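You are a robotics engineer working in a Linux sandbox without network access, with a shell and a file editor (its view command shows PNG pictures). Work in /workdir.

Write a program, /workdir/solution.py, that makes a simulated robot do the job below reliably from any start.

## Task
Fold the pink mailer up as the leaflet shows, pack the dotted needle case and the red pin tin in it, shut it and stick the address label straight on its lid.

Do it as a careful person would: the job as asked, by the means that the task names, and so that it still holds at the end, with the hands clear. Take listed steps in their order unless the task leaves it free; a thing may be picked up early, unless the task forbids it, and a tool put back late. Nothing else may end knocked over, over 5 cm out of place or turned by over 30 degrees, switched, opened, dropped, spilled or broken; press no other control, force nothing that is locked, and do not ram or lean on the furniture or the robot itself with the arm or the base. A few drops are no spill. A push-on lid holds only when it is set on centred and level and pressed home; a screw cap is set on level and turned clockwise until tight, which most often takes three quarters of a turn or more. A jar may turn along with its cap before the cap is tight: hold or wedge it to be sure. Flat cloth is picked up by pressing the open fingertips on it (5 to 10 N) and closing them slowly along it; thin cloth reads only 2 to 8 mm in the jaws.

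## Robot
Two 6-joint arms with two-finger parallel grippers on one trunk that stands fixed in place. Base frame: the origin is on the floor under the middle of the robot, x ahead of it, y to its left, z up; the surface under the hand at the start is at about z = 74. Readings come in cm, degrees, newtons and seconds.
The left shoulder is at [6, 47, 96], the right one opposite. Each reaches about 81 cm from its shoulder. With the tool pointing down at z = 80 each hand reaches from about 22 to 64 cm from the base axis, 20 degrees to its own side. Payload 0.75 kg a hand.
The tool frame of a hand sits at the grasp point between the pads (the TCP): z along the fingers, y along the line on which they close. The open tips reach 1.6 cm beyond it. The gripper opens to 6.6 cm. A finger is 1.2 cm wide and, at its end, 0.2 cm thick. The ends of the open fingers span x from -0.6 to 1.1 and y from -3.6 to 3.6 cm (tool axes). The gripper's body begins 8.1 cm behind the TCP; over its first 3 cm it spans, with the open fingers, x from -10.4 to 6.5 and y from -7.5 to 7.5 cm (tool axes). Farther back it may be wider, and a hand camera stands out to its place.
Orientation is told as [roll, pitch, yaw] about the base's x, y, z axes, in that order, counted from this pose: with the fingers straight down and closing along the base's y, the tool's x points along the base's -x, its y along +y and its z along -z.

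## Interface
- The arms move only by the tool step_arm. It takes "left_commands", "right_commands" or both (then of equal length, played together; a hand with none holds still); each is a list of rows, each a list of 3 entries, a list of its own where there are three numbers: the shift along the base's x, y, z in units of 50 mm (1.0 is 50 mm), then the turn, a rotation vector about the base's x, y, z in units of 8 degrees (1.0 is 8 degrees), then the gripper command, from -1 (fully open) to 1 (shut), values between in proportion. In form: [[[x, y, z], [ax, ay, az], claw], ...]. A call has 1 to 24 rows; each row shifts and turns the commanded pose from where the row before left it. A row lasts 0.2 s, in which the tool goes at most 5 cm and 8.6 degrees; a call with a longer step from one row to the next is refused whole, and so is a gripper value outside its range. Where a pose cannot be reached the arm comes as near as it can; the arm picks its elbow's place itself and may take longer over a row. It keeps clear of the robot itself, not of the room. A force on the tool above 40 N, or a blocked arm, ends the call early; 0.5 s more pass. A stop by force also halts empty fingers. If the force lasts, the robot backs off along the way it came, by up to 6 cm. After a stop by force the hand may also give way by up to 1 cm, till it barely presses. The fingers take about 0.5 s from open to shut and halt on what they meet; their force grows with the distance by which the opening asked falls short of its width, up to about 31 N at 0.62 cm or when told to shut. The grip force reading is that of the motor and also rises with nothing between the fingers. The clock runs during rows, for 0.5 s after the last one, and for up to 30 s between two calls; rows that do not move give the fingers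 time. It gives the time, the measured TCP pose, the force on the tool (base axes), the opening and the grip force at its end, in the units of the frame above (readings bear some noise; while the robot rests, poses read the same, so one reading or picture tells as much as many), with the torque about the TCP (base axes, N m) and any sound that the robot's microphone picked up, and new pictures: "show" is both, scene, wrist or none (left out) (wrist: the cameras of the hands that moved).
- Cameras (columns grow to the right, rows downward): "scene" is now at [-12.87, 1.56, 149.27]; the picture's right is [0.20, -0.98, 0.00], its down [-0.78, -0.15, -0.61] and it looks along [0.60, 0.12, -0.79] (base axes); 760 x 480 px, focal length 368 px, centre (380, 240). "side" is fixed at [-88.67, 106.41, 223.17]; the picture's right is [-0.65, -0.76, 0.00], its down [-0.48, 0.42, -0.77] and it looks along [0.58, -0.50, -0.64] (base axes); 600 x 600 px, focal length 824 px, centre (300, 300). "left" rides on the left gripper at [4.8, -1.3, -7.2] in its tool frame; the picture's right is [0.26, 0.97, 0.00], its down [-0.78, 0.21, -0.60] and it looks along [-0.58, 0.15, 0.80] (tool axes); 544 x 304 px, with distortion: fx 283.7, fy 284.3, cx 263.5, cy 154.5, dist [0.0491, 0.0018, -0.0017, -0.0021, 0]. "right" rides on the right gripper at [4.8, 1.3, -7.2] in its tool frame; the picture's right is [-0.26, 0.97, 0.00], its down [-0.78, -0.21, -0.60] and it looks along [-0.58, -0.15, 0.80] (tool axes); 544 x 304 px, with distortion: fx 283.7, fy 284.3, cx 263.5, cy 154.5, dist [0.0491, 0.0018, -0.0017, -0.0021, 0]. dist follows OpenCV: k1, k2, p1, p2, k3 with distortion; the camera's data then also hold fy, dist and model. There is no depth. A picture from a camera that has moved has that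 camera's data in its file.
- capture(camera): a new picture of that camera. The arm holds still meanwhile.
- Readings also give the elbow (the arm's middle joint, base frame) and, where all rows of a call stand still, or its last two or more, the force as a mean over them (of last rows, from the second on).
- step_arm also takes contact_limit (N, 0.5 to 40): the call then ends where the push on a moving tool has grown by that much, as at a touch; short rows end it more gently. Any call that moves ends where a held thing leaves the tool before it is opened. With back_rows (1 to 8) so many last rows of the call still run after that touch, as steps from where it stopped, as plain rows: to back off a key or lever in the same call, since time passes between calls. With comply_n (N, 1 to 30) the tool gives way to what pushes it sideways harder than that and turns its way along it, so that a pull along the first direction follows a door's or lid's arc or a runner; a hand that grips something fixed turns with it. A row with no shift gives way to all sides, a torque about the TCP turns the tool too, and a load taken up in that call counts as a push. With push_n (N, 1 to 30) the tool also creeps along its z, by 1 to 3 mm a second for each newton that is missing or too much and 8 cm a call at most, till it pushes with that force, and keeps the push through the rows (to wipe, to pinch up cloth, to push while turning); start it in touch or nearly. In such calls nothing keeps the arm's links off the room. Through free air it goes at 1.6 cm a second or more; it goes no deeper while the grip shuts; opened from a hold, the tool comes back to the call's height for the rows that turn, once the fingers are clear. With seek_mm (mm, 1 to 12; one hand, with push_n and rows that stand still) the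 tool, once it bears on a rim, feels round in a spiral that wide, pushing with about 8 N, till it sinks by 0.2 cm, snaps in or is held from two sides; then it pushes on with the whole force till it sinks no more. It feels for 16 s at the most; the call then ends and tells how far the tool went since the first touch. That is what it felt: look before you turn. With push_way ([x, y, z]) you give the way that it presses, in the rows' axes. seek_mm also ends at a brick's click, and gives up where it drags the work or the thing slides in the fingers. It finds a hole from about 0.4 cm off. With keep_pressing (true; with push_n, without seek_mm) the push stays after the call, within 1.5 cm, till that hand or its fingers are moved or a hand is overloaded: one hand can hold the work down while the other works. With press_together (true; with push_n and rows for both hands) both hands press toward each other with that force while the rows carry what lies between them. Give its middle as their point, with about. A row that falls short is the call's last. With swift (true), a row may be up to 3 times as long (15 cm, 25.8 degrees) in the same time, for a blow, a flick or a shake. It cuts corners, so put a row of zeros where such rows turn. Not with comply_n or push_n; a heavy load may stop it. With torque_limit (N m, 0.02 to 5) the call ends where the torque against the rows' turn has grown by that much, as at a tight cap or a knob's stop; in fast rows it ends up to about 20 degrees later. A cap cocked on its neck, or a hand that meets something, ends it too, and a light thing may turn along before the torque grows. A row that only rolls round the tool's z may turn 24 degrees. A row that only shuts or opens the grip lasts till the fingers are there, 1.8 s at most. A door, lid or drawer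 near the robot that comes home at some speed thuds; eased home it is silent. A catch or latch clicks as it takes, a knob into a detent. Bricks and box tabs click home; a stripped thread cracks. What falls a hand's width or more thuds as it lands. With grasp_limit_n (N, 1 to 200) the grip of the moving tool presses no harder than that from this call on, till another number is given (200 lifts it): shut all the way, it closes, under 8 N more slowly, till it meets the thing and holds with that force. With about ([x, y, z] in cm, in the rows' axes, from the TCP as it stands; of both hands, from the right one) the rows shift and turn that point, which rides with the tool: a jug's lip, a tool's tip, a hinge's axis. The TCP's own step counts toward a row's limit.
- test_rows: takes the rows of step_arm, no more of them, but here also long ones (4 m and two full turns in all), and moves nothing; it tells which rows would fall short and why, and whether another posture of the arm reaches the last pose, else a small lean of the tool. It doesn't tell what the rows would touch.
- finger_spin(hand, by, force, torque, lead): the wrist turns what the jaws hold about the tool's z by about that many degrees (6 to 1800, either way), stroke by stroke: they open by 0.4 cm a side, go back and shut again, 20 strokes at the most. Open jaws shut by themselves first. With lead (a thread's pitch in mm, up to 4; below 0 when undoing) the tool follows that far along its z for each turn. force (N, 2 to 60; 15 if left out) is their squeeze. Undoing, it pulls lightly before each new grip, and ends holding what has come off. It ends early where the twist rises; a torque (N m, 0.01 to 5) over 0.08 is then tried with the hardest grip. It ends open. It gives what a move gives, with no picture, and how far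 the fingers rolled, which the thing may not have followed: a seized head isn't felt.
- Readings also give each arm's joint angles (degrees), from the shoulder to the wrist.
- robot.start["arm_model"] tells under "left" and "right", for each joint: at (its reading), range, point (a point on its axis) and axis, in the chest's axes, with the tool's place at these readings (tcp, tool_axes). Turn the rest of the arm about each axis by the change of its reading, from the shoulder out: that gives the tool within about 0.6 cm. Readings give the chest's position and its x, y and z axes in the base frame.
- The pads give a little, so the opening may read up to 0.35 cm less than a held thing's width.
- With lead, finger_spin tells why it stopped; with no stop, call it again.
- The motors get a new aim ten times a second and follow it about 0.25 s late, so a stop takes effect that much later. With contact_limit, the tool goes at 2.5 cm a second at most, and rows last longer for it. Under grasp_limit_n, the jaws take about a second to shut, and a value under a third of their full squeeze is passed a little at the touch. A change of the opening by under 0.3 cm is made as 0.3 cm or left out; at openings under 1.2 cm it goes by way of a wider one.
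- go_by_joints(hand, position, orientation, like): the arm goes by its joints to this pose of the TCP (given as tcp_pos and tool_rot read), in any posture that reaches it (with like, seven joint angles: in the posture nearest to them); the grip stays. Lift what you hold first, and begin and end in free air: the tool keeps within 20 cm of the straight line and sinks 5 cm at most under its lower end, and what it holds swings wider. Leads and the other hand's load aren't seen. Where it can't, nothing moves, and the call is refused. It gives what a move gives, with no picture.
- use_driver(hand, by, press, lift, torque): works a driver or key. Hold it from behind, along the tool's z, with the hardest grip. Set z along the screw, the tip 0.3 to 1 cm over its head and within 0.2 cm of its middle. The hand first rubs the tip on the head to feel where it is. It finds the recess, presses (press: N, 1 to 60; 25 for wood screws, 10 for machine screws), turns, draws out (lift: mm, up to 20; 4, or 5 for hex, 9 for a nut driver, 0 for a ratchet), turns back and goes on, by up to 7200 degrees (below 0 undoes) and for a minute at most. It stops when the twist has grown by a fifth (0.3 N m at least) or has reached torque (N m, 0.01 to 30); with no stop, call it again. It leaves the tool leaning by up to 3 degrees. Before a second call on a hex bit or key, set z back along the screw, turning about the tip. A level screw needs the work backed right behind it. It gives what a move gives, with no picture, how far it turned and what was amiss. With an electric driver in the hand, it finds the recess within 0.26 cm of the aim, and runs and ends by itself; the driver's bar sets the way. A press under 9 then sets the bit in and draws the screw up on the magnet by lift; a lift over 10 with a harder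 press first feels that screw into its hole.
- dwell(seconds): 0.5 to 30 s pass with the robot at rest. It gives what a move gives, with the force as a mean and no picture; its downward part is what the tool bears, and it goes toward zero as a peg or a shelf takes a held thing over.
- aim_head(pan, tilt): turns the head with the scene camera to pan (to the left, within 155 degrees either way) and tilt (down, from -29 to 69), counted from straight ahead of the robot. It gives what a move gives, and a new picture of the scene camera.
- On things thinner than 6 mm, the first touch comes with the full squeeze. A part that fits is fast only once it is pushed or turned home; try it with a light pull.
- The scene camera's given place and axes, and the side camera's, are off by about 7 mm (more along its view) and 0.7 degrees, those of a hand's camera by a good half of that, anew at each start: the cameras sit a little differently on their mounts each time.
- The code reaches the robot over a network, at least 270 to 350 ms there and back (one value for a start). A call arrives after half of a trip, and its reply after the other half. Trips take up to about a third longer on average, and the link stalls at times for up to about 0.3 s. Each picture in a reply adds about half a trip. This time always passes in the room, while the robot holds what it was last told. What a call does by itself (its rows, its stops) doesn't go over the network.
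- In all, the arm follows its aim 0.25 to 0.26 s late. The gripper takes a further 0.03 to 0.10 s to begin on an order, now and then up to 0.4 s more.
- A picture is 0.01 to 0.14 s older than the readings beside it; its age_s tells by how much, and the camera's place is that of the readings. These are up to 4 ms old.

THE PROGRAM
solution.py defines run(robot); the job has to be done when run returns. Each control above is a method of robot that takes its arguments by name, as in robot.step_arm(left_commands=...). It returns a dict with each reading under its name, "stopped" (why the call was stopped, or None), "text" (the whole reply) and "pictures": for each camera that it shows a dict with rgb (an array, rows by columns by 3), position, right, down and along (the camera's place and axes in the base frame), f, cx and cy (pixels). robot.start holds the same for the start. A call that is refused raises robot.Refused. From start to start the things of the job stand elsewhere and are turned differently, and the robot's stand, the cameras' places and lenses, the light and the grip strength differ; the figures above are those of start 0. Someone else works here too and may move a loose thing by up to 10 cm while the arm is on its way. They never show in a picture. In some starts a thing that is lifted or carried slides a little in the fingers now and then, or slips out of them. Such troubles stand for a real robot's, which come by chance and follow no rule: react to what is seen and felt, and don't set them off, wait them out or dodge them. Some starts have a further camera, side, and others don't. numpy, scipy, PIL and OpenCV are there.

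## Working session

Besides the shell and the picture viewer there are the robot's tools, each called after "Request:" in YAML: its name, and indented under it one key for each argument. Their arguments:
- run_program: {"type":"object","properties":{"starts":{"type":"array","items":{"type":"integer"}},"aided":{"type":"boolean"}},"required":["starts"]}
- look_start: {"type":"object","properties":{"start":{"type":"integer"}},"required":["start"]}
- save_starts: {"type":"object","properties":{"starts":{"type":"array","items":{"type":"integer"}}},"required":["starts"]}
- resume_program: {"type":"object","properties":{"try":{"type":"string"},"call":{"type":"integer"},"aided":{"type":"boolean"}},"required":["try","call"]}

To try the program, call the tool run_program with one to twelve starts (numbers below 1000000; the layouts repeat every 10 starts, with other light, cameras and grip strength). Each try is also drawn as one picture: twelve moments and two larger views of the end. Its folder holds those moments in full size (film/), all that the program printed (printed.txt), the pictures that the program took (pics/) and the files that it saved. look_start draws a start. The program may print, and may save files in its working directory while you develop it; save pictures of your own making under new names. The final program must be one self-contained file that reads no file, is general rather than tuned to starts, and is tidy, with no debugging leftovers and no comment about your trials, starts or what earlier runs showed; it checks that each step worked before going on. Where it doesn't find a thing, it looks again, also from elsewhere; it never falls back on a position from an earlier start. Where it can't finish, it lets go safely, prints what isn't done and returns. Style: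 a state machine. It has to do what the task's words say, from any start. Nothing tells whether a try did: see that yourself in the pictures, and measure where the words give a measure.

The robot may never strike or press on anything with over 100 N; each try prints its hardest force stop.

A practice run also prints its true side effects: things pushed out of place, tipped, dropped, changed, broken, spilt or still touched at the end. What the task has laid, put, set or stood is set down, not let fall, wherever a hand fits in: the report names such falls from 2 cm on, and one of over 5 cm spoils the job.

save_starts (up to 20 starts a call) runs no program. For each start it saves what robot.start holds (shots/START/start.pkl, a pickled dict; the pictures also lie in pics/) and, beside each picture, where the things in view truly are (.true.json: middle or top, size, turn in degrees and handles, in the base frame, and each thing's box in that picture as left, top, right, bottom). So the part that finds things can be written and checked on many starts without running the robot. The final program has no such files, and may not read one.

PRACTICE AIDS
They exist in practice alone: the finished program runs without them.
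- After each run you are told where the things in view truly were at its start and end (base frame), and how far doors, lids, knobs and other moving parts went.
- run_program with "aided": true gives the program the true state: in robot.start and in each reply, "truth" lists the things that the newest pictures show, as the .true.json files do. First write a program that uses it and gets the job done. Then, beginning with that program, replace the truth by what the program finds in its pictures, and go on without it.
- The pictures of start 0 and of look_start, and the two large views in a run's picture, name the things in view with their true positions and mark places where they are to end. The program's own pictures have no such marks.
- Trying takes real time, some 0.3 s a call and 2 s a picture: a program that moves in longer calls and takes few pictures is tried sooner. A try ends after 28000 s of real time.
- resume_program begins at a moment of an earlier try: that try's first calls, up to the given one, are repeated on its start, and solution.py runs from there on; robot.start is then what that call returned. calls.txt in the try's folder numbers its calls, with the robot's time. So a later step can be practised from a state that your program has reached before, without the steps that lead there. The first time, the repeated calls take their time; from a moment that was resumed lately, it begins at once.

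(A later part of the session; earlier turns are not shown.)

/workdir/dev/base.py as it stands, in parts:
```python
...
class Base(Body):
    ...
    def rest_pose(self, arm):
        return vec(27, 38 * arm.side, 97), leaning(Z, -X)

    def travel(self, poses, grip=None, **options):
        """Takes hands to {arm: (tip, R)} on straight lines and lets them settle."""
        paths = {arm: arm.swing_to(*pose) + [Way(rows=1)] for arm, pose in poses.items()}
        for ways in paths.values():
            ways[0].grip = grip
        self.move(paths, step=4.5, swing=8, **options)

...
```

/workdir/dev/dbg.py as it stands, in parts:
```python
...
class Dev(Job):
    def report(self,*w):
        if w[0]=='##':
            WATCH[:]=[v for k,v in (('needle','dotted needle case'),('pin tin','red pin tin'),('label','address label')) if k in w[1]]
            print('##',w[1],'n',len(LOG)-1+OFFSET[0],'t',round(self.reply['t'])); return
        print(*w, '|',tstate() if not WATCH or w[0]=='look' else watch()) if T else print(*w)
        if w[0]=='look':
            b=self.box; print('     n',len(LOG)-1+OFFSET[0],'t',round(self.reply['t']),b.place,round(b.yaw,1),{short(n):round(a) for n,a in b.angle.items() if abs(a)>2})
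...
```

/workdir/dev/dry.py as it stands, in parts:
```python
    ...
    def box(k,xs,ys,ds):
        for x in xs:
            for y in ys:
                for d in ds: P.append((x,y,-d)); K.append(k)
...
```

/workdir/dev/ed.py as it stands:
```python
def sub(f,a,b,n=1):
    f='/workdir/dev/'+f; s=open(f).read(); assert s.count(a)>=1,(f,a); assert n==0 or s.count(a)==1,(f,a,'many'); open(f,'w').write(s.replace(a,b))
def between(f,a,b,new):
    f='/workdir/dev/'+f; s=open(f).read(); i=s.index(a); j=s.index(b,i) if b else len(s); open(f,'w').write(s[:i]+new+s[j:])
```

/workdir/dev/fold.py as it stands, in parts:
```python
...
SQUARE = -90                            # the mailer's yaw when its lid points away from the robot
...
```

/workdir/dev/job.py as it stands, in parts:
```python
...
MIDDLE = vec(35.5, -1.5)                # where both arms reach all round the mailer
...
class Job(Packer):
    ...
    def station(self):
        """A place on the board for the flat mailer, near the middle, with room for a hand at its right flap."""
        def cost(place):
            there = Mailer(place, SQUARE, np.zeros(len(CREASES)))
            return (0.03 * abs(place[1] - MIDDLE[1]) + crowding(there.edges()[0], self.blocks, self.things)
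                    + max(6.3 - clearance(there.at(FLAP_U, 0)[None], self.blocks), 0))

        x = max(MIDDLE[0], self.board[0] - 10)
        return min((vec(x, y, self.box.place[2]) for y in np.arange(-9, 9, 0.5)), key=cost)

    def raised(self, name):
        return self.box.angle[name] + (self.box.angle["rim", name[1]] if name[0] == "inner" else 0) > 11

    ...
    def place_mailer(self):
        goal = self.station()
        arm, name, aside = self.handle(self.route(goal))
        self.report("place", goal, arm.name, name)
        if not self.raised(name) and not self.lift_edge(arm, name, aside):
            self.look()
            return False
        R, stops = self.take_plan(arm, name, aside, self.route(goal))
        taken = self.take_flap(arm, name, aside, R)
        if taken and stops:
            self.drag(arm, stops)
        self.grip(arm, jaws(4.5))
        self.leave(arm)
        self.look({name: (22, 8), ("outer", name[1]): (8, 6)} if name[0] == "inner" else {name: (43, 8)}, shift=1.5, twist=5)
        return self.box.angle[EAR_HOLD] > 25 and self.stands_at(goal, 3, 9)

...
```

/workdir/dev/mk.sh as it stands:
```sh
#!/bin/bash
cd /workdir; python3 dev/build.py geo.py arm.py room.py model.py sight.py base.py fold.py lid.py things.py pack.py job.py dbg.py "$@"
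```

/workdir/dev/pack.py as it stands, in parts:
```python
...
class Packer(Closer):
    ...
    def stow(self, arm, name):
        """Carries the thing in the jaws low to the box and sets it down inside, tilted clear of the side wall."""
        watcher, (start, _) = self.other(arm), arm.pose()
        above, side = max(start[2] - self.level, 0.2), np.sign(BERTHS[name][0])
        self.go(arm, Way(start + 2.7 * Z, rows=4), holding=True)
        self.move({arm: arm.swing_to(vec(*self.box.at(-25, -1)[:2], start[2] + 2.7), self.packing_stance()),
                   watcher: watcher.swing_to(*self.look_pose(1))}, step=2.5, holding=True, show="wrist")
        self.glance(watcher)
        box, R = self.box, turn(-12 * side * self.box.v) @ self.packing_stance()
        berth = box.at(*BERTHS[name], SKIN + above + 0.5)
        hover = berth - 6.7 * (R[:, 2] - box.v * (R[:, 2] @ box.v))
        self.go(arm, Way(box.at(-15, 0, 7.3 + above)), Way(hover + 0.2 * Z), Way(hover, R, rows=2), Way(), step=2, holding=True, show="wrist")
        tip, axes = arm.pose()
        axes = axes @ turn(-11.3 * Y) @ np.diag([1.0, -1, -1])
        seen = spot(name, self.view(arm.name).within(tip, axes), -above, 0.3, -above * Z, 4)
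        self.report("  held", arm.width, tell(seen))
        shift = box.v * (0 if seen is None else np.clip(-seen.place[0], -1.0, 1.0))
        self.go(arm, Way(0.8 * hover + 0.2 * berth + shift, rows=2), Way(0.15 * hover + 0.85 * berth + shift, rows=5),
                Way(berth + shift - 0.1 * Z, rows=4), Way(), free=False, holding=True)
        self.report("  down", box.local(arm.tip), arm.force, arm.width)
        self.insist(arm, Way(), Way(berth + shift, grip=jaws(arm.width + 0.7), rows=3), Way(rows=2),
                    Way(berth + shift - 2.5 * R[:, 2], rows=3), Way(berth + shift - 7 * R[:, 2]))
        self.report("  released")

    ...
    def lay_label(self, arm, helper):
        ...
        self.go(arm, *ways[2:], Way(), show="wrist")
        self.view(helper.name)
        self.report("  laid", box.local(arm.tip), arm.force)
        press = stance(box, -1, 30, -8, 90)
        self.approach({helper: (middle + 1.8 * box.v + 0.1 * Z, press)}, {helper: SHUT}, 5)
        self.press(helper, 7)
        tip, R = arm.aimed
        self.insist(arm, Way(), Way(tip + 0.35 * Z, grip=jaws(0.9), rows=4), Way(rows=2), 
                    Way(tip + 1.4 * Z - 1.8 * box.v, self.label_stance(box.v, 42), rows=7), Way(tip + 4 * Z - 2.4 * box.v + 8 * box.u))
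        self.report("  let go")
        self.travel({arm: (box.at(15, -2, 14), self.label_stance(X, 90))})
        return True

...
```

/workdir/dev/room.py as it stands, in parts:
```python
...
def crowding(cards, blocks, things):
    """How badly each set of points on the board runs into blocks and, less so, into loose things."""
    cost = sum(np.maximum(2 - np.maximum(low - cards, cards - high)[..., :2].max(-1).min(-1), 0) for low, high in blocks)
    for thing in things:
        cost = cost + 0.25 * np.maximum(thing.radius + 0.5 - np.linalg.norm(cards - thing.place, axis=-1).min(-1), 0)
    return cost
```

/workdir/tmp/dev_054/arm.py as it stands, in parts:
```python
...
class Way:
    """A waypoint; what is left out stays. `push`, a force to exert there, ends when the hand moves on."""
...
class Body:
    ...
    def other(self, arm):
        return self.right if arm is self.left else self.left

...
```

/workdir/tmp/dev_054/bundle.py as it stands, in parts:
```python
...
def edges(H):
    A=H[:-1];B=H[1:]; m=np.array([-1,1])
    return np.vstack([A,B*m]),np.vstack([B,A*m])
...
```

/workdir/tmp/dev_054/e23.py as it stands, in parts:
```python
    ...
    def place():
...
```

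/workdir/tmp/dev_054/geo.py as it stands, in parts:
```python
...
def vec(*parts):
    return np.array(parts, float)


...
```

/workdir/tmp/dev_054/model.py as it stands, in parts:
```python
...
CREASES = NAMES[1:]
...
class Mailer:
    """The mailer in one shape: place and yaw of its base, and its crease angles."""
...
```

```bash
cd /workdir/dev; tail -3 ../tmp/dry_1.txt; python3 - <<'E'
from ed import *
sub('job.py','''        self.report("place", goal, arm.name, name)
''','''        self.report("place", goal, arm.name, name)
        self.travel({self.other(arm): self.rest_pose(self.other(arm))})
''')
between('job.py','        def cost(place):','    def raised','''        def cost(place):
            card = Mailer(place, SQUARE, np.zeros(len(CREASES))).edges()[0]
            return 0.03 * abs(place[1] - MIDDLE[1]) + crowding(card, self.blocks, self.things)

        x, least = max(MIDDLE[0], self.board[0] - 10), self.blocks[1][1][1] + 26
        return min((vec(x, y, self.box.place[2]) for y in least + np.arange(0, 12, 0.5)), key=cost)

''')
sub('pack.py','''Way(rows=2), 
''','''Way(rows=2),
''')
sub('pack.py','Way(tip + 4 * Z - 2.4 * box.v + 8 * box.u)','Way(tip + 5 * Z - 2.1 * box.v + 8 * box.u)')
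E
cd ..; dev/mk.sh; cat dev/o.sh; (timeout 50 python3 dev/dry.py 1 2>&1 | grep "^##\|^place\|rror" | head -8)
```

```text
#!/bin/bash
# newest run's outputs; G=regex of lines to drop
n=$(ls runs | tail -1 | cut -d_ -f1); for d in runs/${1:-$n}_*; do echo "== $d"; sed -e 's/np.float64//g; s/, 75\.[01]\]/]/; s/  */ /g; s/\[ /[/g' $d/out.txt | grep -v "^calibrate\|^ File\|^ *\^\|^Traceback${G:+\|$G}" | cut -c1-${W:-200}; done; date
```

```bash
cd /workdir; free -m | head -2; (timeout 25 python3 -u dev/dry.py 1 2>&1 | grep "^##\|^place\|rror" | head -8)
```

```text
               total        used        free      shared  buff/cache   available
Mem:            3984         306        3610          13         287        3678
## get bearings n -1 t 0
## place the mailer n -1 t 23
place [35.5  0.3 75. ] left ('back ear', -1)
## lift the flaps n -1 t 97
```

Request:
run_program:
  starts: [20,21,22,23,24,25,26,27,28,29]
  aided: true

```text
start 20: the program ran to its end; ended at 910 s after 281 calls; force stops 2, the hardest at 44 N; side effects: none; picture: runs/055_start20/film.png
truly, at the start (base frame, cm): pink mailer middle [40.1, -9.2, 75.0], turned 5.0 degrees; dotted needle case middle [56.9, 28.1, 75.7], turned 62.0 degrees; pink mailer inside top [40.1, -8.8, 75.2], turned 5.0 degrees; red pin tin middle [32.0, 26.2, 75.7], turned -23.0 degrees; address label middle [40.8, -29.2, 82.4], turned -91.0 degrees; pink mailer tuck flap middle [38.0, 13.7, 75.0], turned to -0.0 degrees (shut 90.0, open 0.0); pink mailer lid middle [38.7, 6.4, 75.0], turned to -0.0 degrees (shut 90.0, open 0.0); pink mailer right lid wing middle [47.8, 7.3, 75.0], turned to 0.0 degrees (shut 90.0, open 0.0); pink mailer left lid wing middle [29.5, 5.6, 75.0], turned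 to 0.0 degrees (shut 90.0, open 0.0); black project board middle [41.0, -0.2, 74.4], turned -91.0 degrees; pink mailer back wall middle [39.4, -1.3, 75.0], turned to -0.0 degrees (shut 90.0, open 0.0); pink mailer left front ear middle [30.7, -17.8, 75.0], turned to -0.0 degrees (shut 90.0, open 0.0); pink mailer left outer wall middle [29.1, -10.2, 75.0], turned to -0.0 degrees (shut 90.0, open 0.0); pink mailer right back ear middle [49.6, -0.5, 75.0], turned to 0.0 degrees (shut 90.0, open 0.0); pink mailer left wall top middle [26.0, -10.5, 75.0], turned to -0.0 degrees (shut 90.0, open 0.0); pink mailer front wall middle [40.9, -17.0, 75.0], turned to 0.0 degrees (shut 90.0, open 0.0)
truly, at the end (base frame, cm): pink mailer middle [34.7, 4.1, 75.1], turned -98.0 degrees; dotted needle case middle [57.0, 28.1, 75.7], turned 62.0 degrees; pink mailer inside top [35.1, 4.0, 75.2], turned -98.0 degrees; red pin tin middle [32.1, 26.2, 75.7], turned -23.0 degrees; address label middle [40.8, -29.2, 82.4], turned -91.0 degrees; label feeder middle [45.4, -29.3, 78.6], turned -91.0 degrees; pink mailer left lid wing middle [42.1, 12.3, 85.6], turned to 0.4 degrees (shut 90.0, open 0.0); pink mailer left wall top middle [35.8, 12.0, 80.5], turned to 95.2 degrees (shut 90.0, open 0.0); pink mailer left front ear middle [32.9, 12.4, 77.7], turned to 89.4 degrees (shut 90.0, open 0.0); pink mailer left outer wall middle [35.9, 12.4, 77.8], turned to 89.5 degrees (shut 90.0, open 0.0); pink mailer left inner wall middle [35.8, 11.7, 77.8], turned to 85.3 degrees (shut 90.0, open 0.0); pink mailer right wall top middle [33.1, -7.5, 79.7], turned to 41.3 degrees (shut 90.0, open 0.0); pink mailer left back ear middle [39.4, 9.8, 77.8], turned to 137.5 degrees (shut 90.0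, open 0.0); pink mailer right lid wing middle [39.5, -5.9, 85.6], turned to 0.8 degrees (shut 90.0, open 0.0); pink mailer tuck flap middle [41.5, 3.1, 92.8], turned to -0.0 degrees (shut 90.0, open 0.0); pink mailer right inner wall middle [33.4, -5.0, 81.0], turned to 65.9 degrees (shut 90.0, open 0.0)
truly, parts that move: pink mailer tuck flap turns from 90 (shut) to 0 (open) degrees: -0 at the start, -0 to -0 on the way, -0 at the end; pink mailer lid turns from 90 (shut) to 0 (open) degrees: -0 at the start, -1.1 to 2.4 on the way, -0.7 at the end; pink mailer right lid wing turns from 90 (shut) to 0 (open) degrees: 0 at the start, 0 to 1.2 on the way, 0.8 at the end; pink mailer left lid wing turns from 90 (shut) to 0 (open) degrees: 0 at the start, 0 to 0.6 on the way, 0.4 at the end; pink mailer back wall turns from 90 (shut) to 0 (open) degrees: -0 at the start, -0.1 to 141.2 on the way, 84.9 at the end; pink mailer left front ear turns from 90 (shut) to 0 (open) degrees: -0 at the start, -40.9 to 154 on the way, 89.4 at the end; pink mailer left outer wall turns from 90 (shut) to 0 (open) degrees: -0 at the start, -0.2 to 106 on the way, 89.5 at the end; pink mailer right back ear turns from 90 (shut) to 0 (open) degrees: 0 at the start, -13.6 to 145.8 on the way, 82.8 at the end

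start 21: the program ran to its end; ended at 677 s after 207 calls; force stops 5, the hardest at 52 N; side effects: none; picture: runs/055_start21/film.png
truly, at the start (base frame, cm): pink mailer middle [34.7, 0.2, 75.0], turned -115.0 degrees; dotted needle case middle [48.3, 31.8, 75.7], turned -90.0 degrees; pink mailer inside top [35.1, 0.1, 75.2], turned -115.0 degrees; red pin tin middle [29.6, 24.2, 75.7], turned 29.0 degrees; address label middle [44.5, -31.7, 82.4], turned -87.0 degrees; pink mailer right outer wall middle [29.9, -9.8, 75.0], turned to 0.0 degrees (shut 90.0, open 0.0); pink mailer right back ear middle [37.3, -12.3, 75.0], turned to 0.0 degrees (shut 90.0, open 0.0); pink mailer right wall top middle [28.6, -12.6, 75.0], turned to -0.0 degrees (shut 90.0, open 0.0); pink mailer right inner wall middle [27.3, -15.3, 75.0], turned to -0.0 degrees (shut 90.0, open 0.0); pink mailer right front ear middle [23.3, -5.7, 75.0], turned to -0.0 degrees (shut 90.0, open 0.0); pink mailer back wall middle [41.8, -3.2, 75.0], turned to -0.0 degrees (shut 90.0, open 0.0); pink mailer right lid wing middle [44.9, -14.8, 75.0], turned to 0.0 degrees (shut 90.0, open 0.0); black project board middle [42.4, -2.7, 74.4], turned -87.0 degrees; pink mailer front wall middle [27.6, 3.6, 75.0], turned to 0.0 degrees (shut 90.0, open 0.0); pink mailer lid middle [48.8, -6.5, 75.0], turned to -0.0 degrees (shut 90.0, open 0.0); pink mailer left inner wall middle [42.1, 15.8, 75.0], turned to -0.0 degrees (shut 90.0, open 0.0)
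truly, at the end (base frame, cm): pink mailer middle [38.7, 3.9, 75.0], turned -80.0 degrees; dotted needle case middle [48.3, 31.8, 75.7], turned -90.0 degrees; pink mailer inside top [39.1, 4.0, 75.2], turned -80.0 degrees; red pin tin middle [29.6, 24.2, 75.7], turned 29.0 degrees; address label middle [44.6, -31.7, 82.4], turned -87.0 degrees; label feeder middle [49.1, -31.4, 78.6], turned -87.0 degrees; pink mailer left wall top middle [36.5, 16.5, 77.9], turned to 139.4 degrees (shut 90.0, open 0.0); pink mailer left lid wing middle [45.7, 14.5, 85.0], turned to 0.8 degrees (shut 90.0, open 0.0); pink mailer left outer wall middle [36.9, 14.5, 76.5], turned to 30.7 degrees (shut 90.0, open 0.0); pink mailer left inner wall middle [37.0, 13.8, 76.8], turned to 35.2 degrees (shut 90.0, open 0.0); pink mailer left front ear middle [33.3, 9.7, 78.1], turned to 128.2 degrees (shut 90.0, open 0.0); pink mailer left back ear middle [41.9, 11.2, 78.1], turned to 127.8 degrees (shut 90.0, open 0.0); pink mailer right inner wall middle [41.6, -12.9, 75.8], turned to 15.5 degrees (shut 90.0, open 0.0); pink mailer right wall top middle [41.1, -10.0, 75.1], turned to 0.0 degrees (shut 90.0, open 0.0); pink mailer tuck flap middle [49.8, 5.8, 91.8], turned to -0.0 degrees (shut 90.0, open 0.0); pink mailer right front ear middle [36.3, -4.9, 78.2], turned to 82.2 degrees (shut 90.0, open 0.0)
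truly, parts that move: pink mailer right outer wall turns from 90 (shut) to 0 (open) degrees: 0 at the start, -0.2 to 0.8 on the way, 0.3 at the end; pink mailer right back ear turns from 90 (shut) to 0 (open) degrees: 0 at the start, -14.5 to 150 on the way, 84.5 at the end; pink mailer right wall top turns from 90 (shut) to 0 (open) degrees: -0 at the start, -0 to 9.6 on the way, 0 at the end; pink mailer right inner wall turns from 90 (shut) to 0 (open) degrees: -0 at the start, -0 to 40.9 on the way, 15.5 at the end; pink mailer right front ear turns from 90 (shut) to 0 (open) degrees: -0 at the start, -38.1 to 145.9 on the way, 82.2 at the end; pink mailer back wall turns from 90 (shut) to 0 (open) degrees: -0 at the start, -0.1 to 141.5 on the way, 69.8 at the end; pink mailer right lid wing turns from 90 (shut) to 0 (open) degrees: 0 at the start, 0 to 0.5 on the way, 0.2 at the end; pink mailer front wall turns from 90 (shut) to 0 (open) degrees: 0 at the start, 0 to 149.4 on the way, 71 at the end

start 22: the program ran to its end; ended at 1080 s after 344 calls; force stops 1, the hardest at 41 N; side effects: none; picture: runs/055_start22/film.png
truly, at the start (base frame, cm): pink mailer middle [34.0, 1.7, 75.0], turned -86.0 degrees; dotted needle case middle [49.6, 26.1, 75.7], turned 117.0 degrees; pink mailer inside top [34.4, 1.7, 75.2], turned -86.0 degrees; red pin tin middle [35.7, 30.5, 75.7], turned 91.0 degrees; address label middle [36.1, -26.8, 82.4], turned -92.0 degrees; pink mailer left inner wall middle [32.7, 18.8, 75.0], turned to -0.0 degrees (shut 90.0, open 0.0); pink mailer left wall top middle [33.0, 15.9, 75.0], turned to -0.0 degrees (shut 90.0, open 0.0); pink mailer right front ear middle [27.0, -9.1, 75.0], turned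 to -0.0 degrees (shut 90.0, open 0.0); pink mailer left outer wall middle [33.2, 12.8, 75.0], turned to 0.0 degrees (shut 90.0, open 0.0); pink mailer right outer wall middle [34.8, -9.4, 75.0], turned to 0.0 degrees (shut 90.0, open 0.0); pink mailer front wall middle [26.2, 1.1, 75.0], turned to 0.0 degrees (shut 90.0, open 0.0); pink mailer right wall top middle [35.0, -12.4, 75.0], turned to -0.0 degrees (shut 90.0, open 0.0); pink mailer left back ear middle [41.0, 12.5, 75.0], turned to 0.0 degrees (shut 90.0, open 0.0); pink mailer right inner wall middle [35.3, -15.4, 75.0], turned to -0.0 degrees (shut 90.0, open 0.0); pink mailer left front ear middle [25.5, 11.3, 75.0], turned to -0.0 degrees (shut 90.0, open 0.0); black project board middle [36.6, 2.2, 74.4], turned -92.0 degrees
truly, at the end (base frame, cm): pink mailer middle [35.9, -1.2, 75.0], turned -86.0 degrees; dotted needle case middle [36.3, 2.6, 76.0], turned 4.0 degrees; pink mailer inside top [36.3, -1.1, 75.2], turned -86.0 degrees; red pin tin middle [36.3, -3.9, 76.0], turned 30.0 degrees; address label middle [36.1, -3.5, 80.5], turned -86.0 degrees; label feeder middle [40.7, -27.0, 78.6], turned -92.0 degrees; pink mailer right wall top middle [36.4, -9.2, 80.6], turned to 79.1 degrees (shut 90.0, open 0.0); pink mailer right front ear middle [33.4, -9.3, 77.7], turned to 89.4 degrees (shut 90.0, open 0.0); pink mailer right outer wall middle [36.4, -9.5, 77.8], turned to 89.6 degrees (shut 90.0, open 0.0); pink mailer right inner wall middle [36.4, -8.8, 78.0], turned to 100.0 degrees (shut 90.0, open 0.0); pink mailer right lid wing middle [36.4, -8.3, 78.3], turned to 91.1 degrees (shut 90.0, open 0.0); pink mailer right back ear middle [39.2, -9.0, 77.6], turned to 89.5 degrees (shut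 90.0, open 0.0); pink mailer left wall top middle [35.4, 6.8, 80.6], turned to 75.8 degrees (shut 90.0, open 0.0); pink mailer left front ear middle [28.1, 7.3, 77.6], turned to -65.9 degrees (shut 90.0, open 0.0); pink mailer left outer wall middle [35.4, 7.2, 77.8], turned to 89.6 degrees (shut 90.0, open 0.0); pink mailer left inner wall middle [35.4, 6.5, 78.0], turned to 103.2 degrees (shut 90.0, open 0.0)
truly, parts that move: pink mailer left inner wall turns from 90 (shut) to 0 (open) degrees: -0 at the start, -0.6 to 111.5 on the way, 103.2 at the end; pink mailer left wall top turns from 90 (shut) to 0 (open) degrees: -0 at the start, -1.3 to 80.2 on the way, 75.8 at the end; pink mailer right front ear turns from 90 (shut) to 0 (open) degrees: -0 at the start, -58.6 to 140.2 on the way, 89.4 at the end; pink mailer left outer wall turns from 90 (shut) to 0 (open) degrees: 0 at the start, -0.2 to 90.5 on the way, 89.6 at the end; pink mailer right outer wall turns from 90 (shut) to 0 (open) degrees: 0 at the start, -0.2 to 90.4 on the way, 89.6 at the end; pink mailer front wall turns from 90 (shut) to 0 (open) degrees: 0 at the start, 0 to 155 on the way, 87.9 at the end; pink mailer right wall top turns from 90 (shut) to 0 (open) degrees: -0 at the start, -0 to 97 on the way, 79.1 at the end; pink mailer left back ear turns from 90 (shut) to 0 (open) degrees: 0 at the start, -26.5 to 150 on the way, 89.5 at the end

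start 23: the program ran to its end; ended at 709 s after 221 calls; force stops 3, the hardest at 48 N; side effects: none; picture: runs/055_start23/film.png
truly, at the start (base frame, cm): pink mailer middle [31.0, 3.3, 75.0], turned -63.0 degrees; dotted needle case middle [49.7, 36.8, 75.7], turned 57.0 degrees; pink mailer inside top [31.4, 3.4, 75.2], turned -63.0 degrees; red pin tin middle [36.6, 40.0, 75.3], turned -25.0 degrees; address label middle [36.9, -27.0, 82.4], turned -90.0 degrees; pink mailer right outer wall middle [36.0, -6.7, 75.0], turned to 0.0 degrees (shut 90.0, open 0.0); pink mailer right wall top middle [37.4, -9.4, 75.0], turned to -0.0 degrees (shut 90.0, open 0.0); pink mailer right front ear middle [28.7, -9.4, 75.0], turned to -0.0 degrees (shut 90.0, open 0.0); pink mailer right inner wall middle [38.7, -12.1, 75.0], turned to -0.0 degrees (shut 90.0, open 0.0); pink mailer right back ear middle [42.5, -2.4, 75.0], turned to 0.0 degrees (shut 90.0, open 0.0); black project board middle [36.1, 2.0, 74.4], turned -90.0 degrees; pink mailer front wall middle [24.0, -0.3, 75.0], turned to 0.0 degrees (shut 90.0, open 0.0); pink mailer back wall middle [38.1, 6.8, 75.0], turned to -0.0 degrees (shut 90.0, open 0.0); label feeder middle [41.4, -27.0, 78.6], turned -90.0 degrees; pink mailer right lid wing middle [49.2, 2.1, 75.0], turned to 0.0 degrees (shut 90.0, open 0.0); pink mailer left lid wing middle [40.9, 18.5, 75.0], turned to 0.0 degrees (shut 90.0, open 0.0)
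truly, at the end (base frame, cm): pink mailer middle [37.8, 8.4, 75.0], turned -85.0 degrees; dotted needle case middle [49.8, 36.8, 75.7], turned 57.0 degrees; pink mailer inside top [38.2, 8.4, 75.2], turned -85.0 degrees; red pin tin middle [36.7, 40.6, 74.8], turned -27.0 degrees; address label middle [37.0, -27.0, 82.4], turned -90.0 degrees; pink mailer left inner wall middle [36.8, 21.2, 79.7], turned to 69.7 degrees (shut 90.0, open 0.0); label feeder middle [41.5, -26.9, 78.6], turned -90.0 degrees; pink mailer left wall top middle [36.7, 22.1, 77.0], turned to 28.1 degrees (shut 90.0, open 0.0); pink mailer left lid wing middle [45.5, 18.2, 85.1], turned to 0.2 degrees (shut 90.0, open 0.0); pink mailer left front ear middle [33.3, 16.2, 78.2], turned to 84.5 degrees (shut 90.0, open 0.0); pink mailer left outer wall middle [36.9, 19.3, 75.9], turned to 18.0 degrees (shut 90.0, open 0.0); pink mailer left back ear middle [41.0, 17.0, 78.2], turned to 80.0 degrees (shut 90.0, open 0.0); pink mailer tuck flap middle [48.6, 9.3, 92.0], turned to 0.0 degrees (shut 90.0, open 0.0); pink mailer lid middle [46.3, 9.1, 85.0], turned to -0.3 degrees (shut 90.0, open 0.0); pink mailer front wall middle [31.8, 7.9, 77.6], turned to 70.8 degrees (shut 90.0, open 0.0); pink mailer back wall middle [43.8, 8.9, 77.7], turned to 71.8 degrees (shut 90.0, open 0.0)
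truly, parts that move: pink mailer right outer wall turns from 90 (shut) to 0 (open) degrees: 0 at the start, -1.1 to 0.5 on the way, 0 at the end; pink mailer right wall top turns from 90 (shut) to 0 (open) degrees: -0 at the start, -0.7 to 12.3 on the way, -0.2 at the end; pink mailer right front ear turns from 90 (shut) to 0 (open) degrees: -0 at the start, -50.3 to 144.7 on the way, 81.1 at the end; pink mailer right inner wall turns from 90 (shut) to 0 (open) degrees: -0 at the start, -0 to 46.2 on the way, 18.2 at the end; pink mailer right back ear turns from 90 (shut) to 0 (open) degrees: 0 at the start, -14.3 to 147.9 on the way, 82.7 at the end; pink mailer front wall turns from 90 (shut) to 0 (open) degrees: 0 at the start, 0 to 152.7 on the way, 70.8 at the end; pink mailer back wall turns from 90 (shut) to 0 (open) degrees: -0 at the start, -0.2 to 141.5 on the way, 71.8 at the end; pink mailer right lid wing turns from 90 (shut) to 0 (open) degrees: 0 at the start, 0 to 0.9 on the way, 0.5 at the end

start 24: the program ran to its end; ended at 653 s after 197 calls; force stops 3, the hardest at 53 N; side effects: none; picture: runs/055_start24/film.png
truly, at the start (base frame, cm): pink mailer middle [33.8, -4.3, 75.0], turned -57.0 degrees; dotted needle case middle [50.6, 22.1, 75.7], turned 36.0 degrees; pink mailer inside top [34.1, -4.1, 75.2], turned -57.0 degrees; red pin tin middle [29.9, 30.0, 75.7], turned 141.0 degrees; address label middle [36.9, -32.4, 82.4], turned -93.0 degrees; pink mailer left back ear middle [34.7, 8.5, 75.0], turned to 0.0 degrees (shut 90.0, open 0.0); pink mailer left wall top middle [26.1, 7.6, 75.0], turned to -0.0 degrees (shut 90.0, open 0.0); pink mailer left lid wing middle [41.9, 12.0, 75.0], turned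 to 0.0 degrees (shut 90.0, open 0.0); pink mailer left inner wall middle [24.4, 10.1, 75.0], turned to -0.0 degrees (shut 90.0, open 0.0); pink mailer left outer wall middle [27.7, 5.0, 75.0], turned to 0.0 degrees (shut 90.0, open 0.0); pink mailer back wall middle [40.4, 0.0, 75.0], turned to -0.0 degrees (shut 90.0, open 0.0); pink mailer lid middle [46.9, 4.3, 75.0], turned to -0.0 degrees (shut 90.0, open 0.0); pink mailer left front ear middle [21.7, 0.1, 75.0], turned to -0.0 degrees (shut 90.0, open 0.0); black project board middle [37.9, -3.4, 74.4], turned -93.0 degrees; pink mailer right front ear middle [32.9, -17.1, 75.0], turned to -0.0 degrees (shut 90.0, open 0.0); pink mailer right outer wall middle [39.8, -13.6, 75.0], turned to 0.0 degrees (shut 90.0, open 0.0)
truly, at the end (base frame, cm): pink mailer middle [39.1, 13.0, 79.5], turned -83.0 degrees; dotted needle case middle [50.7, 22.2, 75.7], turned 36.0 degrees; pink mailer inside top [39.5, 13.0, 79.2], turned -83.0 degrees; red pin tin middle [30.0, 30.0, 75.7], turned 141.0 degrees; address label middle [37.0, -32.4, 82.4], turned -93.0 degrees; pink mailer right front ear middle [41.0, 4.9, 83.4], turned to 83.5 degrees (shut 90.0, open 0.0); pink mailer right outer wall middle [40.6, 2.0, 79.6], turned to 1.0 degrees (shut 90.0, open 0.0); pink mailer front wall middle [38.9, 13.0, 85.3], turned to 89.6 degrees (shut 90.0, open 0.0); pink mailer right wall top middle [41.1, -1.1, 79.6], turned to 1.1 degrees (shut 90.0, open 0.0); pink mailer right inner wall middle [42.3, -3.8, 80.1], turned to 19.2 degrees (shut 90.0, open 0.0); pink mailer right lid wing middle [52.9, 5.5, 78.0], turned to 0.3 degrees (shut 90.0, open 0.0); pink mailer right back ear middle [44.6, 5.4, 78.0], turned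 to 83.9 degrees (shut 90.0, open 0.0); black project board middle [38.1, -3.4, 74.4], turned -93.0 degrees; pink mailer back wall middle [44.3, 13.6, 75.8], turned to 76.1 degrees (shut 90.0, open 0.0); pink mailer left front ear middle [38.9, 21.2, 83.3], turned to 85.8 degrees (shut 90.0, open 0.0); pink mailer lid middle [51.7, 14.6, 78.0], turned to -0.4 degrees (shut 90.0, open 0.0)
truly, parts that move: pink mailer left back ear turns from 90 (shut) to 0 (open) degrees: 0 at the start, -17.1 to 157.8 on the way, 86.4 at the end; pink mailer left wall top turns from 90 (shut) to 0 (open) degrees: -0 at the start, -2.3 to 61.4 on the way, 27.4 at the end; pink mailer left lid wing turns from 90 (shut) to 0 (open) degrees: 0 at the start, -4.4 to 0.4 on the way, -1.3 at the end; pink mailer left inner wall turns from 90 (shut) to 0 (open) degrees: -0 at the start, -0 to 133.3 on the way, 75.3 at the end; pink mailer left outer wall turns from 90 (shut) to 0 (open) degrees: 0 at the start, -0.2 to 90.6 on the way, 50.2 at the end; pink mailer back wall turns from 90 (shut) to 0 (open) degrees: -0 at the start, -0.2 to 142.1 on the way, 76.1 at the end; pink mailer lid turns from 90 (shut) to 0 (open) degrees: -0 at the start, -1.3 to 1.3 on the way, -0.4 at the end; pink mailer left front ear turns from 90 (shut) to 0 (open) degrees: -0 at the start, -55.9 to 142.1 on the way, 85.8 at the end

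start 25: the program ran to its end; ended at 757 s after 227 calls; force stops 2, the hardest at 42 N; side effects: none; picture: runs/055_start25/film.png
truly, at the start (base frame, cm): pink mailer middle [39.4, -9.0, 75.0], turned -90.0 degrees; dotted needle case middle [58.7, 27.3, 75.7], turned 93.0 degrees; pink mailer inside top [39.8, -9.0, 75.2], turned -90.0 degrees; red pin tin middle [42.6, 28.8, 75.3], turned 34.0 degrees; address label middle [47.1, -37.9, 82.4], turned -90.0 degrees; pink mailer right outer wall middle [39.5, -20.1, 75.0], turned to -0.0 degrees (shut 90.0, open 0.0); pink mailer right wall top middle [39.5, -23.2, 75.0], turned to -0.0 degrees (shut 90.0, open 0.0); pink mailer right front ear middle [31.7, -19.2, 75.0], turned to -0.0 degrees (shut 90.0, open 0.0); pink mailer right inner wall middle [39.5, -26.2, 75.0], turned to -0.0 degrees (shut 90.0, open 0.0); pink mailer left inner wall middle [39.3, 8.2, 75.0], turned to -0.0 degrees (shut 90.0, open 0.0); pink mailer left wall top middle [39.4, 5.2, 75.0], turned to -0.0 degrees (shut 90.0, open 0.0); pink mailer right back ear middle [47.2, -19.2, 75.0], turned to 0.0 degrees (shut 90.0, open 0.0); pink mailer front wall middle [31.6, -9.0, 75.0], turned to 0.0 degrees (shut 90.0, open 0.0); pink mailer left front ear middle [31.6, 1.2, 75.0], turned to -0.0 degrees (shut 90.0, open 0.0); pink mailer left outer wall middle [39.4, 2.1, 75.0], turned to -0.0 degrees (shut 90.0, open 0.0); pink mailer back wall middle [47.3, -8.9, 75.0], turned to -0.0 degrees (shut 90.0, open 0.0)
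truly, at the end (base frame, cm): pink mailer middle [41.2, -2.4, 75.0], turned -80.0 degrees; dotted needle case middle [58.9, 27.7, 75.6], turned 92.0 degrees; pink mailer inside top [41.6, -2.4, 75.2], turned -80.0 degrees; red pin tin middle [43.4, 29.8, 74.8], turned 33.0 degrees; address label middle [47.2, -37.9, 82.4], turned -90.0 degrees; label feeder middle [51.8, -37.9, 78.6], turned -90.0 degrees; pink mailer right inner wall middle [44.1, -19.3, 75.8], turned to 15.6 degrees (shut 90.0, open 0.0); pink mailer right wall top middle [43.6, -16.4, 75.1], turned to 0.3 degrees (shut 90.0, open 0.0); pink mailer right front ear middle [39.5, -11.1, 77.8], turned to 83.6 degrees (shut 90.0, open 0.0); pink mailer left wall top middle [39.2, 9.1, 79.7], turned to 34.7 degrees (shut 90.0, open 0.0); pink mailer right lid wing middle [49.3, -10.4, 85.5], turned to 0.9 degrees (shut 90.0, open 0.0); pink mailer right outer wall middle [43.1, -13.4, 75.1], turned to 0.1 degrees (shut 90.0, open 0.0); pink mailer left lid wing middle [46.1, 7.7, 85.5], turned to 0.1 degrees (shut 90.0, open 0.0); pink mailer left inner wall middle [39.6, 6.7, 81.0], turned to 73.3 degrees (shut 90.0, open 0.0); pink mailer left outer wall middle [39.5, 7.5, 77.2], turned to 51.8 degrees (shut 90.0, open 0.0); pink mailer right back ear middle [45.9, -10.0, 77.9], turned to 84.0 degrees (shut 90.0, open 0.0)
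truly, parts that move: pink mailer right outer wall turns from 90 (shut) to 0 (open) degrees: -0 at the start, -0.3 to 1.7 on the way, 0.1 at the end; pink mailer right wall top turns from 90 (shut) to 0 (open) degrees: -0 at the start, -0 to 9 on the way, 0.3 at the end; pink mailer right front ear turns from 90 (shut) to 0 (open) degrees: -0 at the start, -40.7 to 147.8 on the way, 83.6 at the end; pink mailer right inner wall turns from 90 (shut) to 0 (open) degrees: -0 at the start, -0.2 to 40.3 on the way, 15.6 at the end; pink mailer left inner wall turns from 90 (shut) to 0 (open) degrees: -0 at the start, -0.4 to 130.9 on the way, 73.3 at the end; pink mailer left wall top turns from 90 (shut) to 0 (open) degrees: -0 at the start, -0 to 61.5 on the way, 34.7 at the end; pink mailer right back ear turns from 90 (shut) to 0 (open) degrees: 0 at the start, -14.9 to 148.7 on the way, 84 at the end; pink mailer front wall turns from 90 (shut) to 0 (open) degrees: 0 at the start, 0 to 150 on the way, 85.1 at the end

start 26: the program ran to its end; ended at 638 s after 195 calls; force stops 0; side effects: none; picture: runs/055_start26/film.png
truly, at the start (base frame, cm): pink mailer middle [29.6, -3.6, 75.0], turned -91.0 degrees; dotted needle case middle [46.8, 23.9, 75.7], turned -99.0 degrees; pink mailer inside top [30.0, -3.6, 75.2], turned -91.0 degrees; red pin tin middle [29.1, 20.5, 75.7], turned -108.0 degrees; address label middle [36.5, -32.8, 82.4], turned -91.0 degrees; pink mailer right back ear middle [37.1, -14.0, 75.0], turned to 0.0 degrees (shut 90.0, open 0.0); pink mailer right lid wing middle [45.1, -13.1, 75.0], turned to 0.0 degrees (shut 90.0, open 0.0); pink mailer back wall middle [37.5, -3.8, 75.0], turned to -0.0 degrees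 (shut 90.0, open 0.0); pink mailer right outer wall middle [29.4, -14.7, 75.0], turned to 0.0 degrees (shut 90.0, open 0.0); pink mailer lid middle [45.3, -4.0, 75.0], turned to -0.0 degrees (shut 90.0, open 0.0); black project board middle [36.6, -3.7, 74.4], turned -91.0 degrees; pink mailer right wall top middle [29.3, -17.8, 75.0], turned to -0.0 degrees (shut 90.0, open 0.0); pink mailer right inner wall middle [29.2, -20.8, 75.0], turned to -0.0 degrees (shut 90.0, open 0.0); pink mailer tuck flap middle [52.6, -4.1, 75.0], turned to -0.0 degrees (shut 90.0, open 0.0); label feeder middle [41.0, -32.9, 78.6], turned -91.0 degrees; pink mailer right front ear middle [21.6, -13.6, 75.0], turned to -0.0 degrees (shut 90.0, open 0.0)
truly, at the end (base frame, cm): pink mailer middle [30.9, -16.9, 77.1], turned -77.0 degrees; dotted needle case middle [46.8, 23.9, 75.7], turned -99.0 degrees; pink mailer inside top [31.3, -16.7, 77.3], turned -77.0 degrees; red pin tin middle [28.8, 21.7, 75.7], turned -99.0 degrees; address label middle [36.5, -32.8, 82.4], turned -91.0 degrees; pink mailer right inner wall middle [33.2, -26.9, 86.3], turned to 59.4 degrees (shut 90.0, open 0.0); pink mailer right wall top middle [33.5, -28.2, 83.9], turned to 14.3 degrees (shut 90.0, open 0.0); pink mailer right lid wing middle [37.5, -21.8, 89.7], turned to 0.8 degrees (shut 90.0, open 0.0); pink mailer right outer wall middle [33.1, -26.4, 81.4], turned to 36.7 degrees (shut 90.0, open 0.0); pink mailer right front ear middle [29.7, -24.7, 81.8], turned to 83.4 degrees (shut 90.0, open 0.0); pink mailer right back ear middle [35.4, -23.4, 81.8], turned to 83.4 degrees (shut 90.0, open 0.0); label feeder middle [41.1, -32.9, 78.6], turned -91.0 degrees; pink mailer front wall middle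 [25.7, -17.3, 79.8], turned to 89.2 degrees (shut 90.0, open 0.0); pink mailer tuck flap middle [35.2, -11.3, 94.4], turned to 0.7 degrees (shut 90.0, open 0.0); pink mailer lid middle [35.5, -13.1, 87.3], turned to 0.2 degrees (shut 90.0, open 0.0); pink mailer back wall middle [35.8, -15.0, 79.8], turned to 89.1 degrees (shut 90.0, open 0.0)
truly, parts that move: pink mailer right back ear turns from 90 (shut) to 0 (open) degrees: 0 at the start, -23 to 145.9 on the way, 83.4 at the end; pink mailer right lid wing turns from 90 (shut) to 0 (open) degrees: 0 at the start, 0 to 1.1 on the way, 0.8 at the end; pink mailer back wall turns from 90 (shut) to 0 (open) degrees: -0 at the start, -0.2 to 145.8 on the way, 89.1 at the end; pink mailer right outer wall turns from 90 (shut) to 0 (open) degrees: 0 at the start, -4.7 to 90.6 on the way, 36.7 at the end; pink mailer lid turns from 90 (shut) to 0 (open) degrees: -0 at the start, -0.9 to 1.1 on the way, 0.2 at the end; pink mailer right wall top turns from 90 (shut) to 0 (open) degrees: -0 at the start, -1.8 to 60.8 on the way, 14.3 at the end; pink mailer right inner wall turns from 90 (shut) to 0 (open) degrees: -0 at the start, -0.6 to 136 on the way, 59.4 at the end; pink mailer tuck flap turns from 90 (shut) to 0 (open) degrees: -0 at the start, -0 to 0.7 on the way, 0.7 at the end

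start 27: the program ran to its end; ended at 566 s after 176 calls; force stops 1, the hardest at 56 N; side effects: none; picture: runs/055_start27/film.png
truly, at the start (base frame, cm): pink mailer middle [34.7, 1.0, 75.0], turned -95.0 degrees; dotted needle case middle [54.7, 28.7, 75.7], turned 35.0 degrees; pink mailer inside top [35.1, 1.0, 75.2], turned -95.0 degrees; red pin tin middle [31.1, 30.2, 75.7], turned 161.0 degrees; address label middle [40.8, -32.6, 82.4], turned -91.0 degrees; pink mailer left inner wall middle [36.2, 18.1, 75.0], turned to -0.0 degrees (shut 90.0, open 0.0); pink mailer left wall top middle [35.9, 15.2, 75.0], turned to -0.0 degrees (shut 90.0, open 0.0); pink mailer left outer wall middle [35.7, 12.1, 75.0], turned to 0.0 degrees (shut 90.0, open 0.0); pink mailer left back ear middle [43.3, 10.6, 75.0], turned to 0.0 degrees (shut 90.0, open 0.0); pink mailer left front ear middle [27.9, 11.9, 75.0], turned to -0.0 degrees (shut 90.0, open 0.0); pink mailer left lid wing middle [51.1, 8.9, 75.0], turned to 0.0 degrees (shut 90.0, open 0.0); pink mailer right front ear middle [26.1, -8.5, 75.0], turned to -0.0 degrees (shut 90.0, open 0.0); pink mailer front wall middle [26.9, 1.7, 75.0], turned to 0.0 degrees (shut 90.0, open 0.0); pink mailer right outer wall middle [33.8, -10.0, 75.0], turned to 0.0 degrees (shut 90.0, open 0.0); pink mailer right wall top middle [33.5, -13.1, 75.0], turned to -0.0 degrees (shut 90.0, open 0.0); pink mailer right inner wall middle [33.3, -16.1, 75.0], turned to -0.0 degrees (shut 90.0, open 0.0)
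truly, at the end (base frame, cm): pink mailer middle [35.9, -7.2, 75.0], turned -88.0 degrees; dotted needle case middle [54.8, 28.7, 75.7], turned 35.0 degrees; pink mailer inside top [36.3, -7.2, 75.2], turned -88.0 degrees; red pin tin middle [31.2, 30.2, 75.7], turned 161.0 degrees; address label middle [40.8, -32.6, 82.4], turned -91.0 degrees; label feeder middle [45.4, -32.8, 78.6], turned -91.0 degrees; pink mailer right inner wall middle [36.5, -24.2, 75.9], turned to 16.5 degrees (shut 90.0, open 0.0); pink mailer right lid wing middle [43.1, -16.1, 85.5], turned to 0.2 degrees (shut 90.0, open 0.0); pink mailer right wall top middle [36.4, -21.4, 75.1], turned to 0.4 degrees (shut 90.0, open 0.0); pink mailer right front ear middle [32.9, -15.8, 77.9], turned to 77.5 degrees (shut 90.0, open 0.0); pink mailer right outer wall middle [36.3, -18.3, 75.1], turned to 0.3 degrees (shut 90.0, open 0.0); pink mailer right back ear middle [39.6, -15.3, 78.0], turned to 83.9 degrees (shut 90.0, open 0.0); pink mailer tuck flap middle [44.0, -6.9, 92.7], turned to -0.0 degrees (shut 90.0, open 0.0); pink mailer front wall middle [30.4, -7.4, 77.7], turned to 82.0 degrees (shut 90.0, open 0.0); pink mailer lid middle [42.8, -6.9, 85.4], turned to 0.0 degrees (shut 90.0, open 0.0); pink mailer left wall top middle [35.5, 4.5, 79.7], turned to 44.1 degrees (shut 90.0, open 0.0)
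truly, parts that move: pink mailer left inner wall turns from 90 (shut) to 0 (open) degrees: -0 at the start, -0.1 to 111.1 on the way, 62.1 at the end; pink mailer left wall top turns from 90 (shut) to 0 (open) degrees: -0 at the start, -1.5 to 77.9 on the way, 44.1 at the end; pink mailer left outer wall turns from 90 (shut) to 0 (open) degrees: 0 at the start, -0.2 to 90.6 on the way, 52.1 at the end; pink mailer left back ear turns from 90 (shut) to 0 (open) degrees: 0 at the start, -18 to 150.4 on the way, 85.3 at the end; pink mailer left front ear turns from 90 (shut) to 0 (open) degrees: -0 at the start, -41.2 to 144.5 on the way, 82 at the end; pink mailer left lid wing turns from 90 (shut) to 0 (open) degrees: 0 at the start, 0 to 0.2 on the way, 0.2 at the end; pink mailer right front ear turns from 90 (shut) to 0 (open) degrees: -0 at the start, -41.2 to 145.2 on the way, 77.5 at the end; pink mailer front wall turns from 90 (shut) to 0 (open) degrees: 0 at the start, 0 to 150.2 on the way, 82 at the end

start 28: the program ran to its end; ended at 704 s after 214 calls; force stops 7, the hardest at 46 N; side effects: none; picture: runs/055_start28/film.png
truly, at the start (base frame, cm): pink mailer middle [44.4, -12.6, 75.0], turned 10.0 degrees; dotted needle case middle [50.4, 23.7, 75.7], turned -48.0 degrees; pink mailer inside top [44.4, -12.2, 75.2], turned 10.0 degrees; red pin tin middle [28.3, 17.2, 75.7], turned 116.0 degrees; address label middle [41.8, -37.1, 82.4], turned -90.0 degrees; pink mailer left wall top middle [30.5, -15.0, 75.0], turned to -0.0 degrees (shut 90.0, open 0.0); pink mailer left outer wall middle [33.5, -14.5, 75.0], turned to 0.0 degrees (shut 90.0, open 0.0); pink mailer left inner wall middle [27.5, -15.5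, 75.0], turned to -0.0 degrees (shut 90.0, open 0.0); pink mailer left front ear middle [35.7, -22.0, 75.0], turned to -0.0 degrees (shut 90.0, open 0.0); pink mailer left back ear middle [33.0, -6.7, 75.0], turned to 0.0 degrees (shut 90.0, open 0.0); pink mailer left lid wing middle [32.7, 1.3, 75.0], turned to 0.0 degrees (shut 90.0, open 0.0); black project board middle [41.3, -8.1, 74.4], turned -90.0 degrees; pink mailer tuck flap middle [40.5, 10.1, 75.0], turned to -0.0 degrees (shut 90.0, open 0.0); pink mailer front wall middle [45.8, -20.3, 75.0], turned to 0.0 degrees (shut 90.0, open 0.0); pink mailer back wall middle [43.1, -4.8, 75.0], turned to -0.0 degrees (shut 90.0, open 0.0); pink mailer lid middle [41.7, 2.8, 75.0], turned to -0.0 degrees (shut 90.0, open 0.0)
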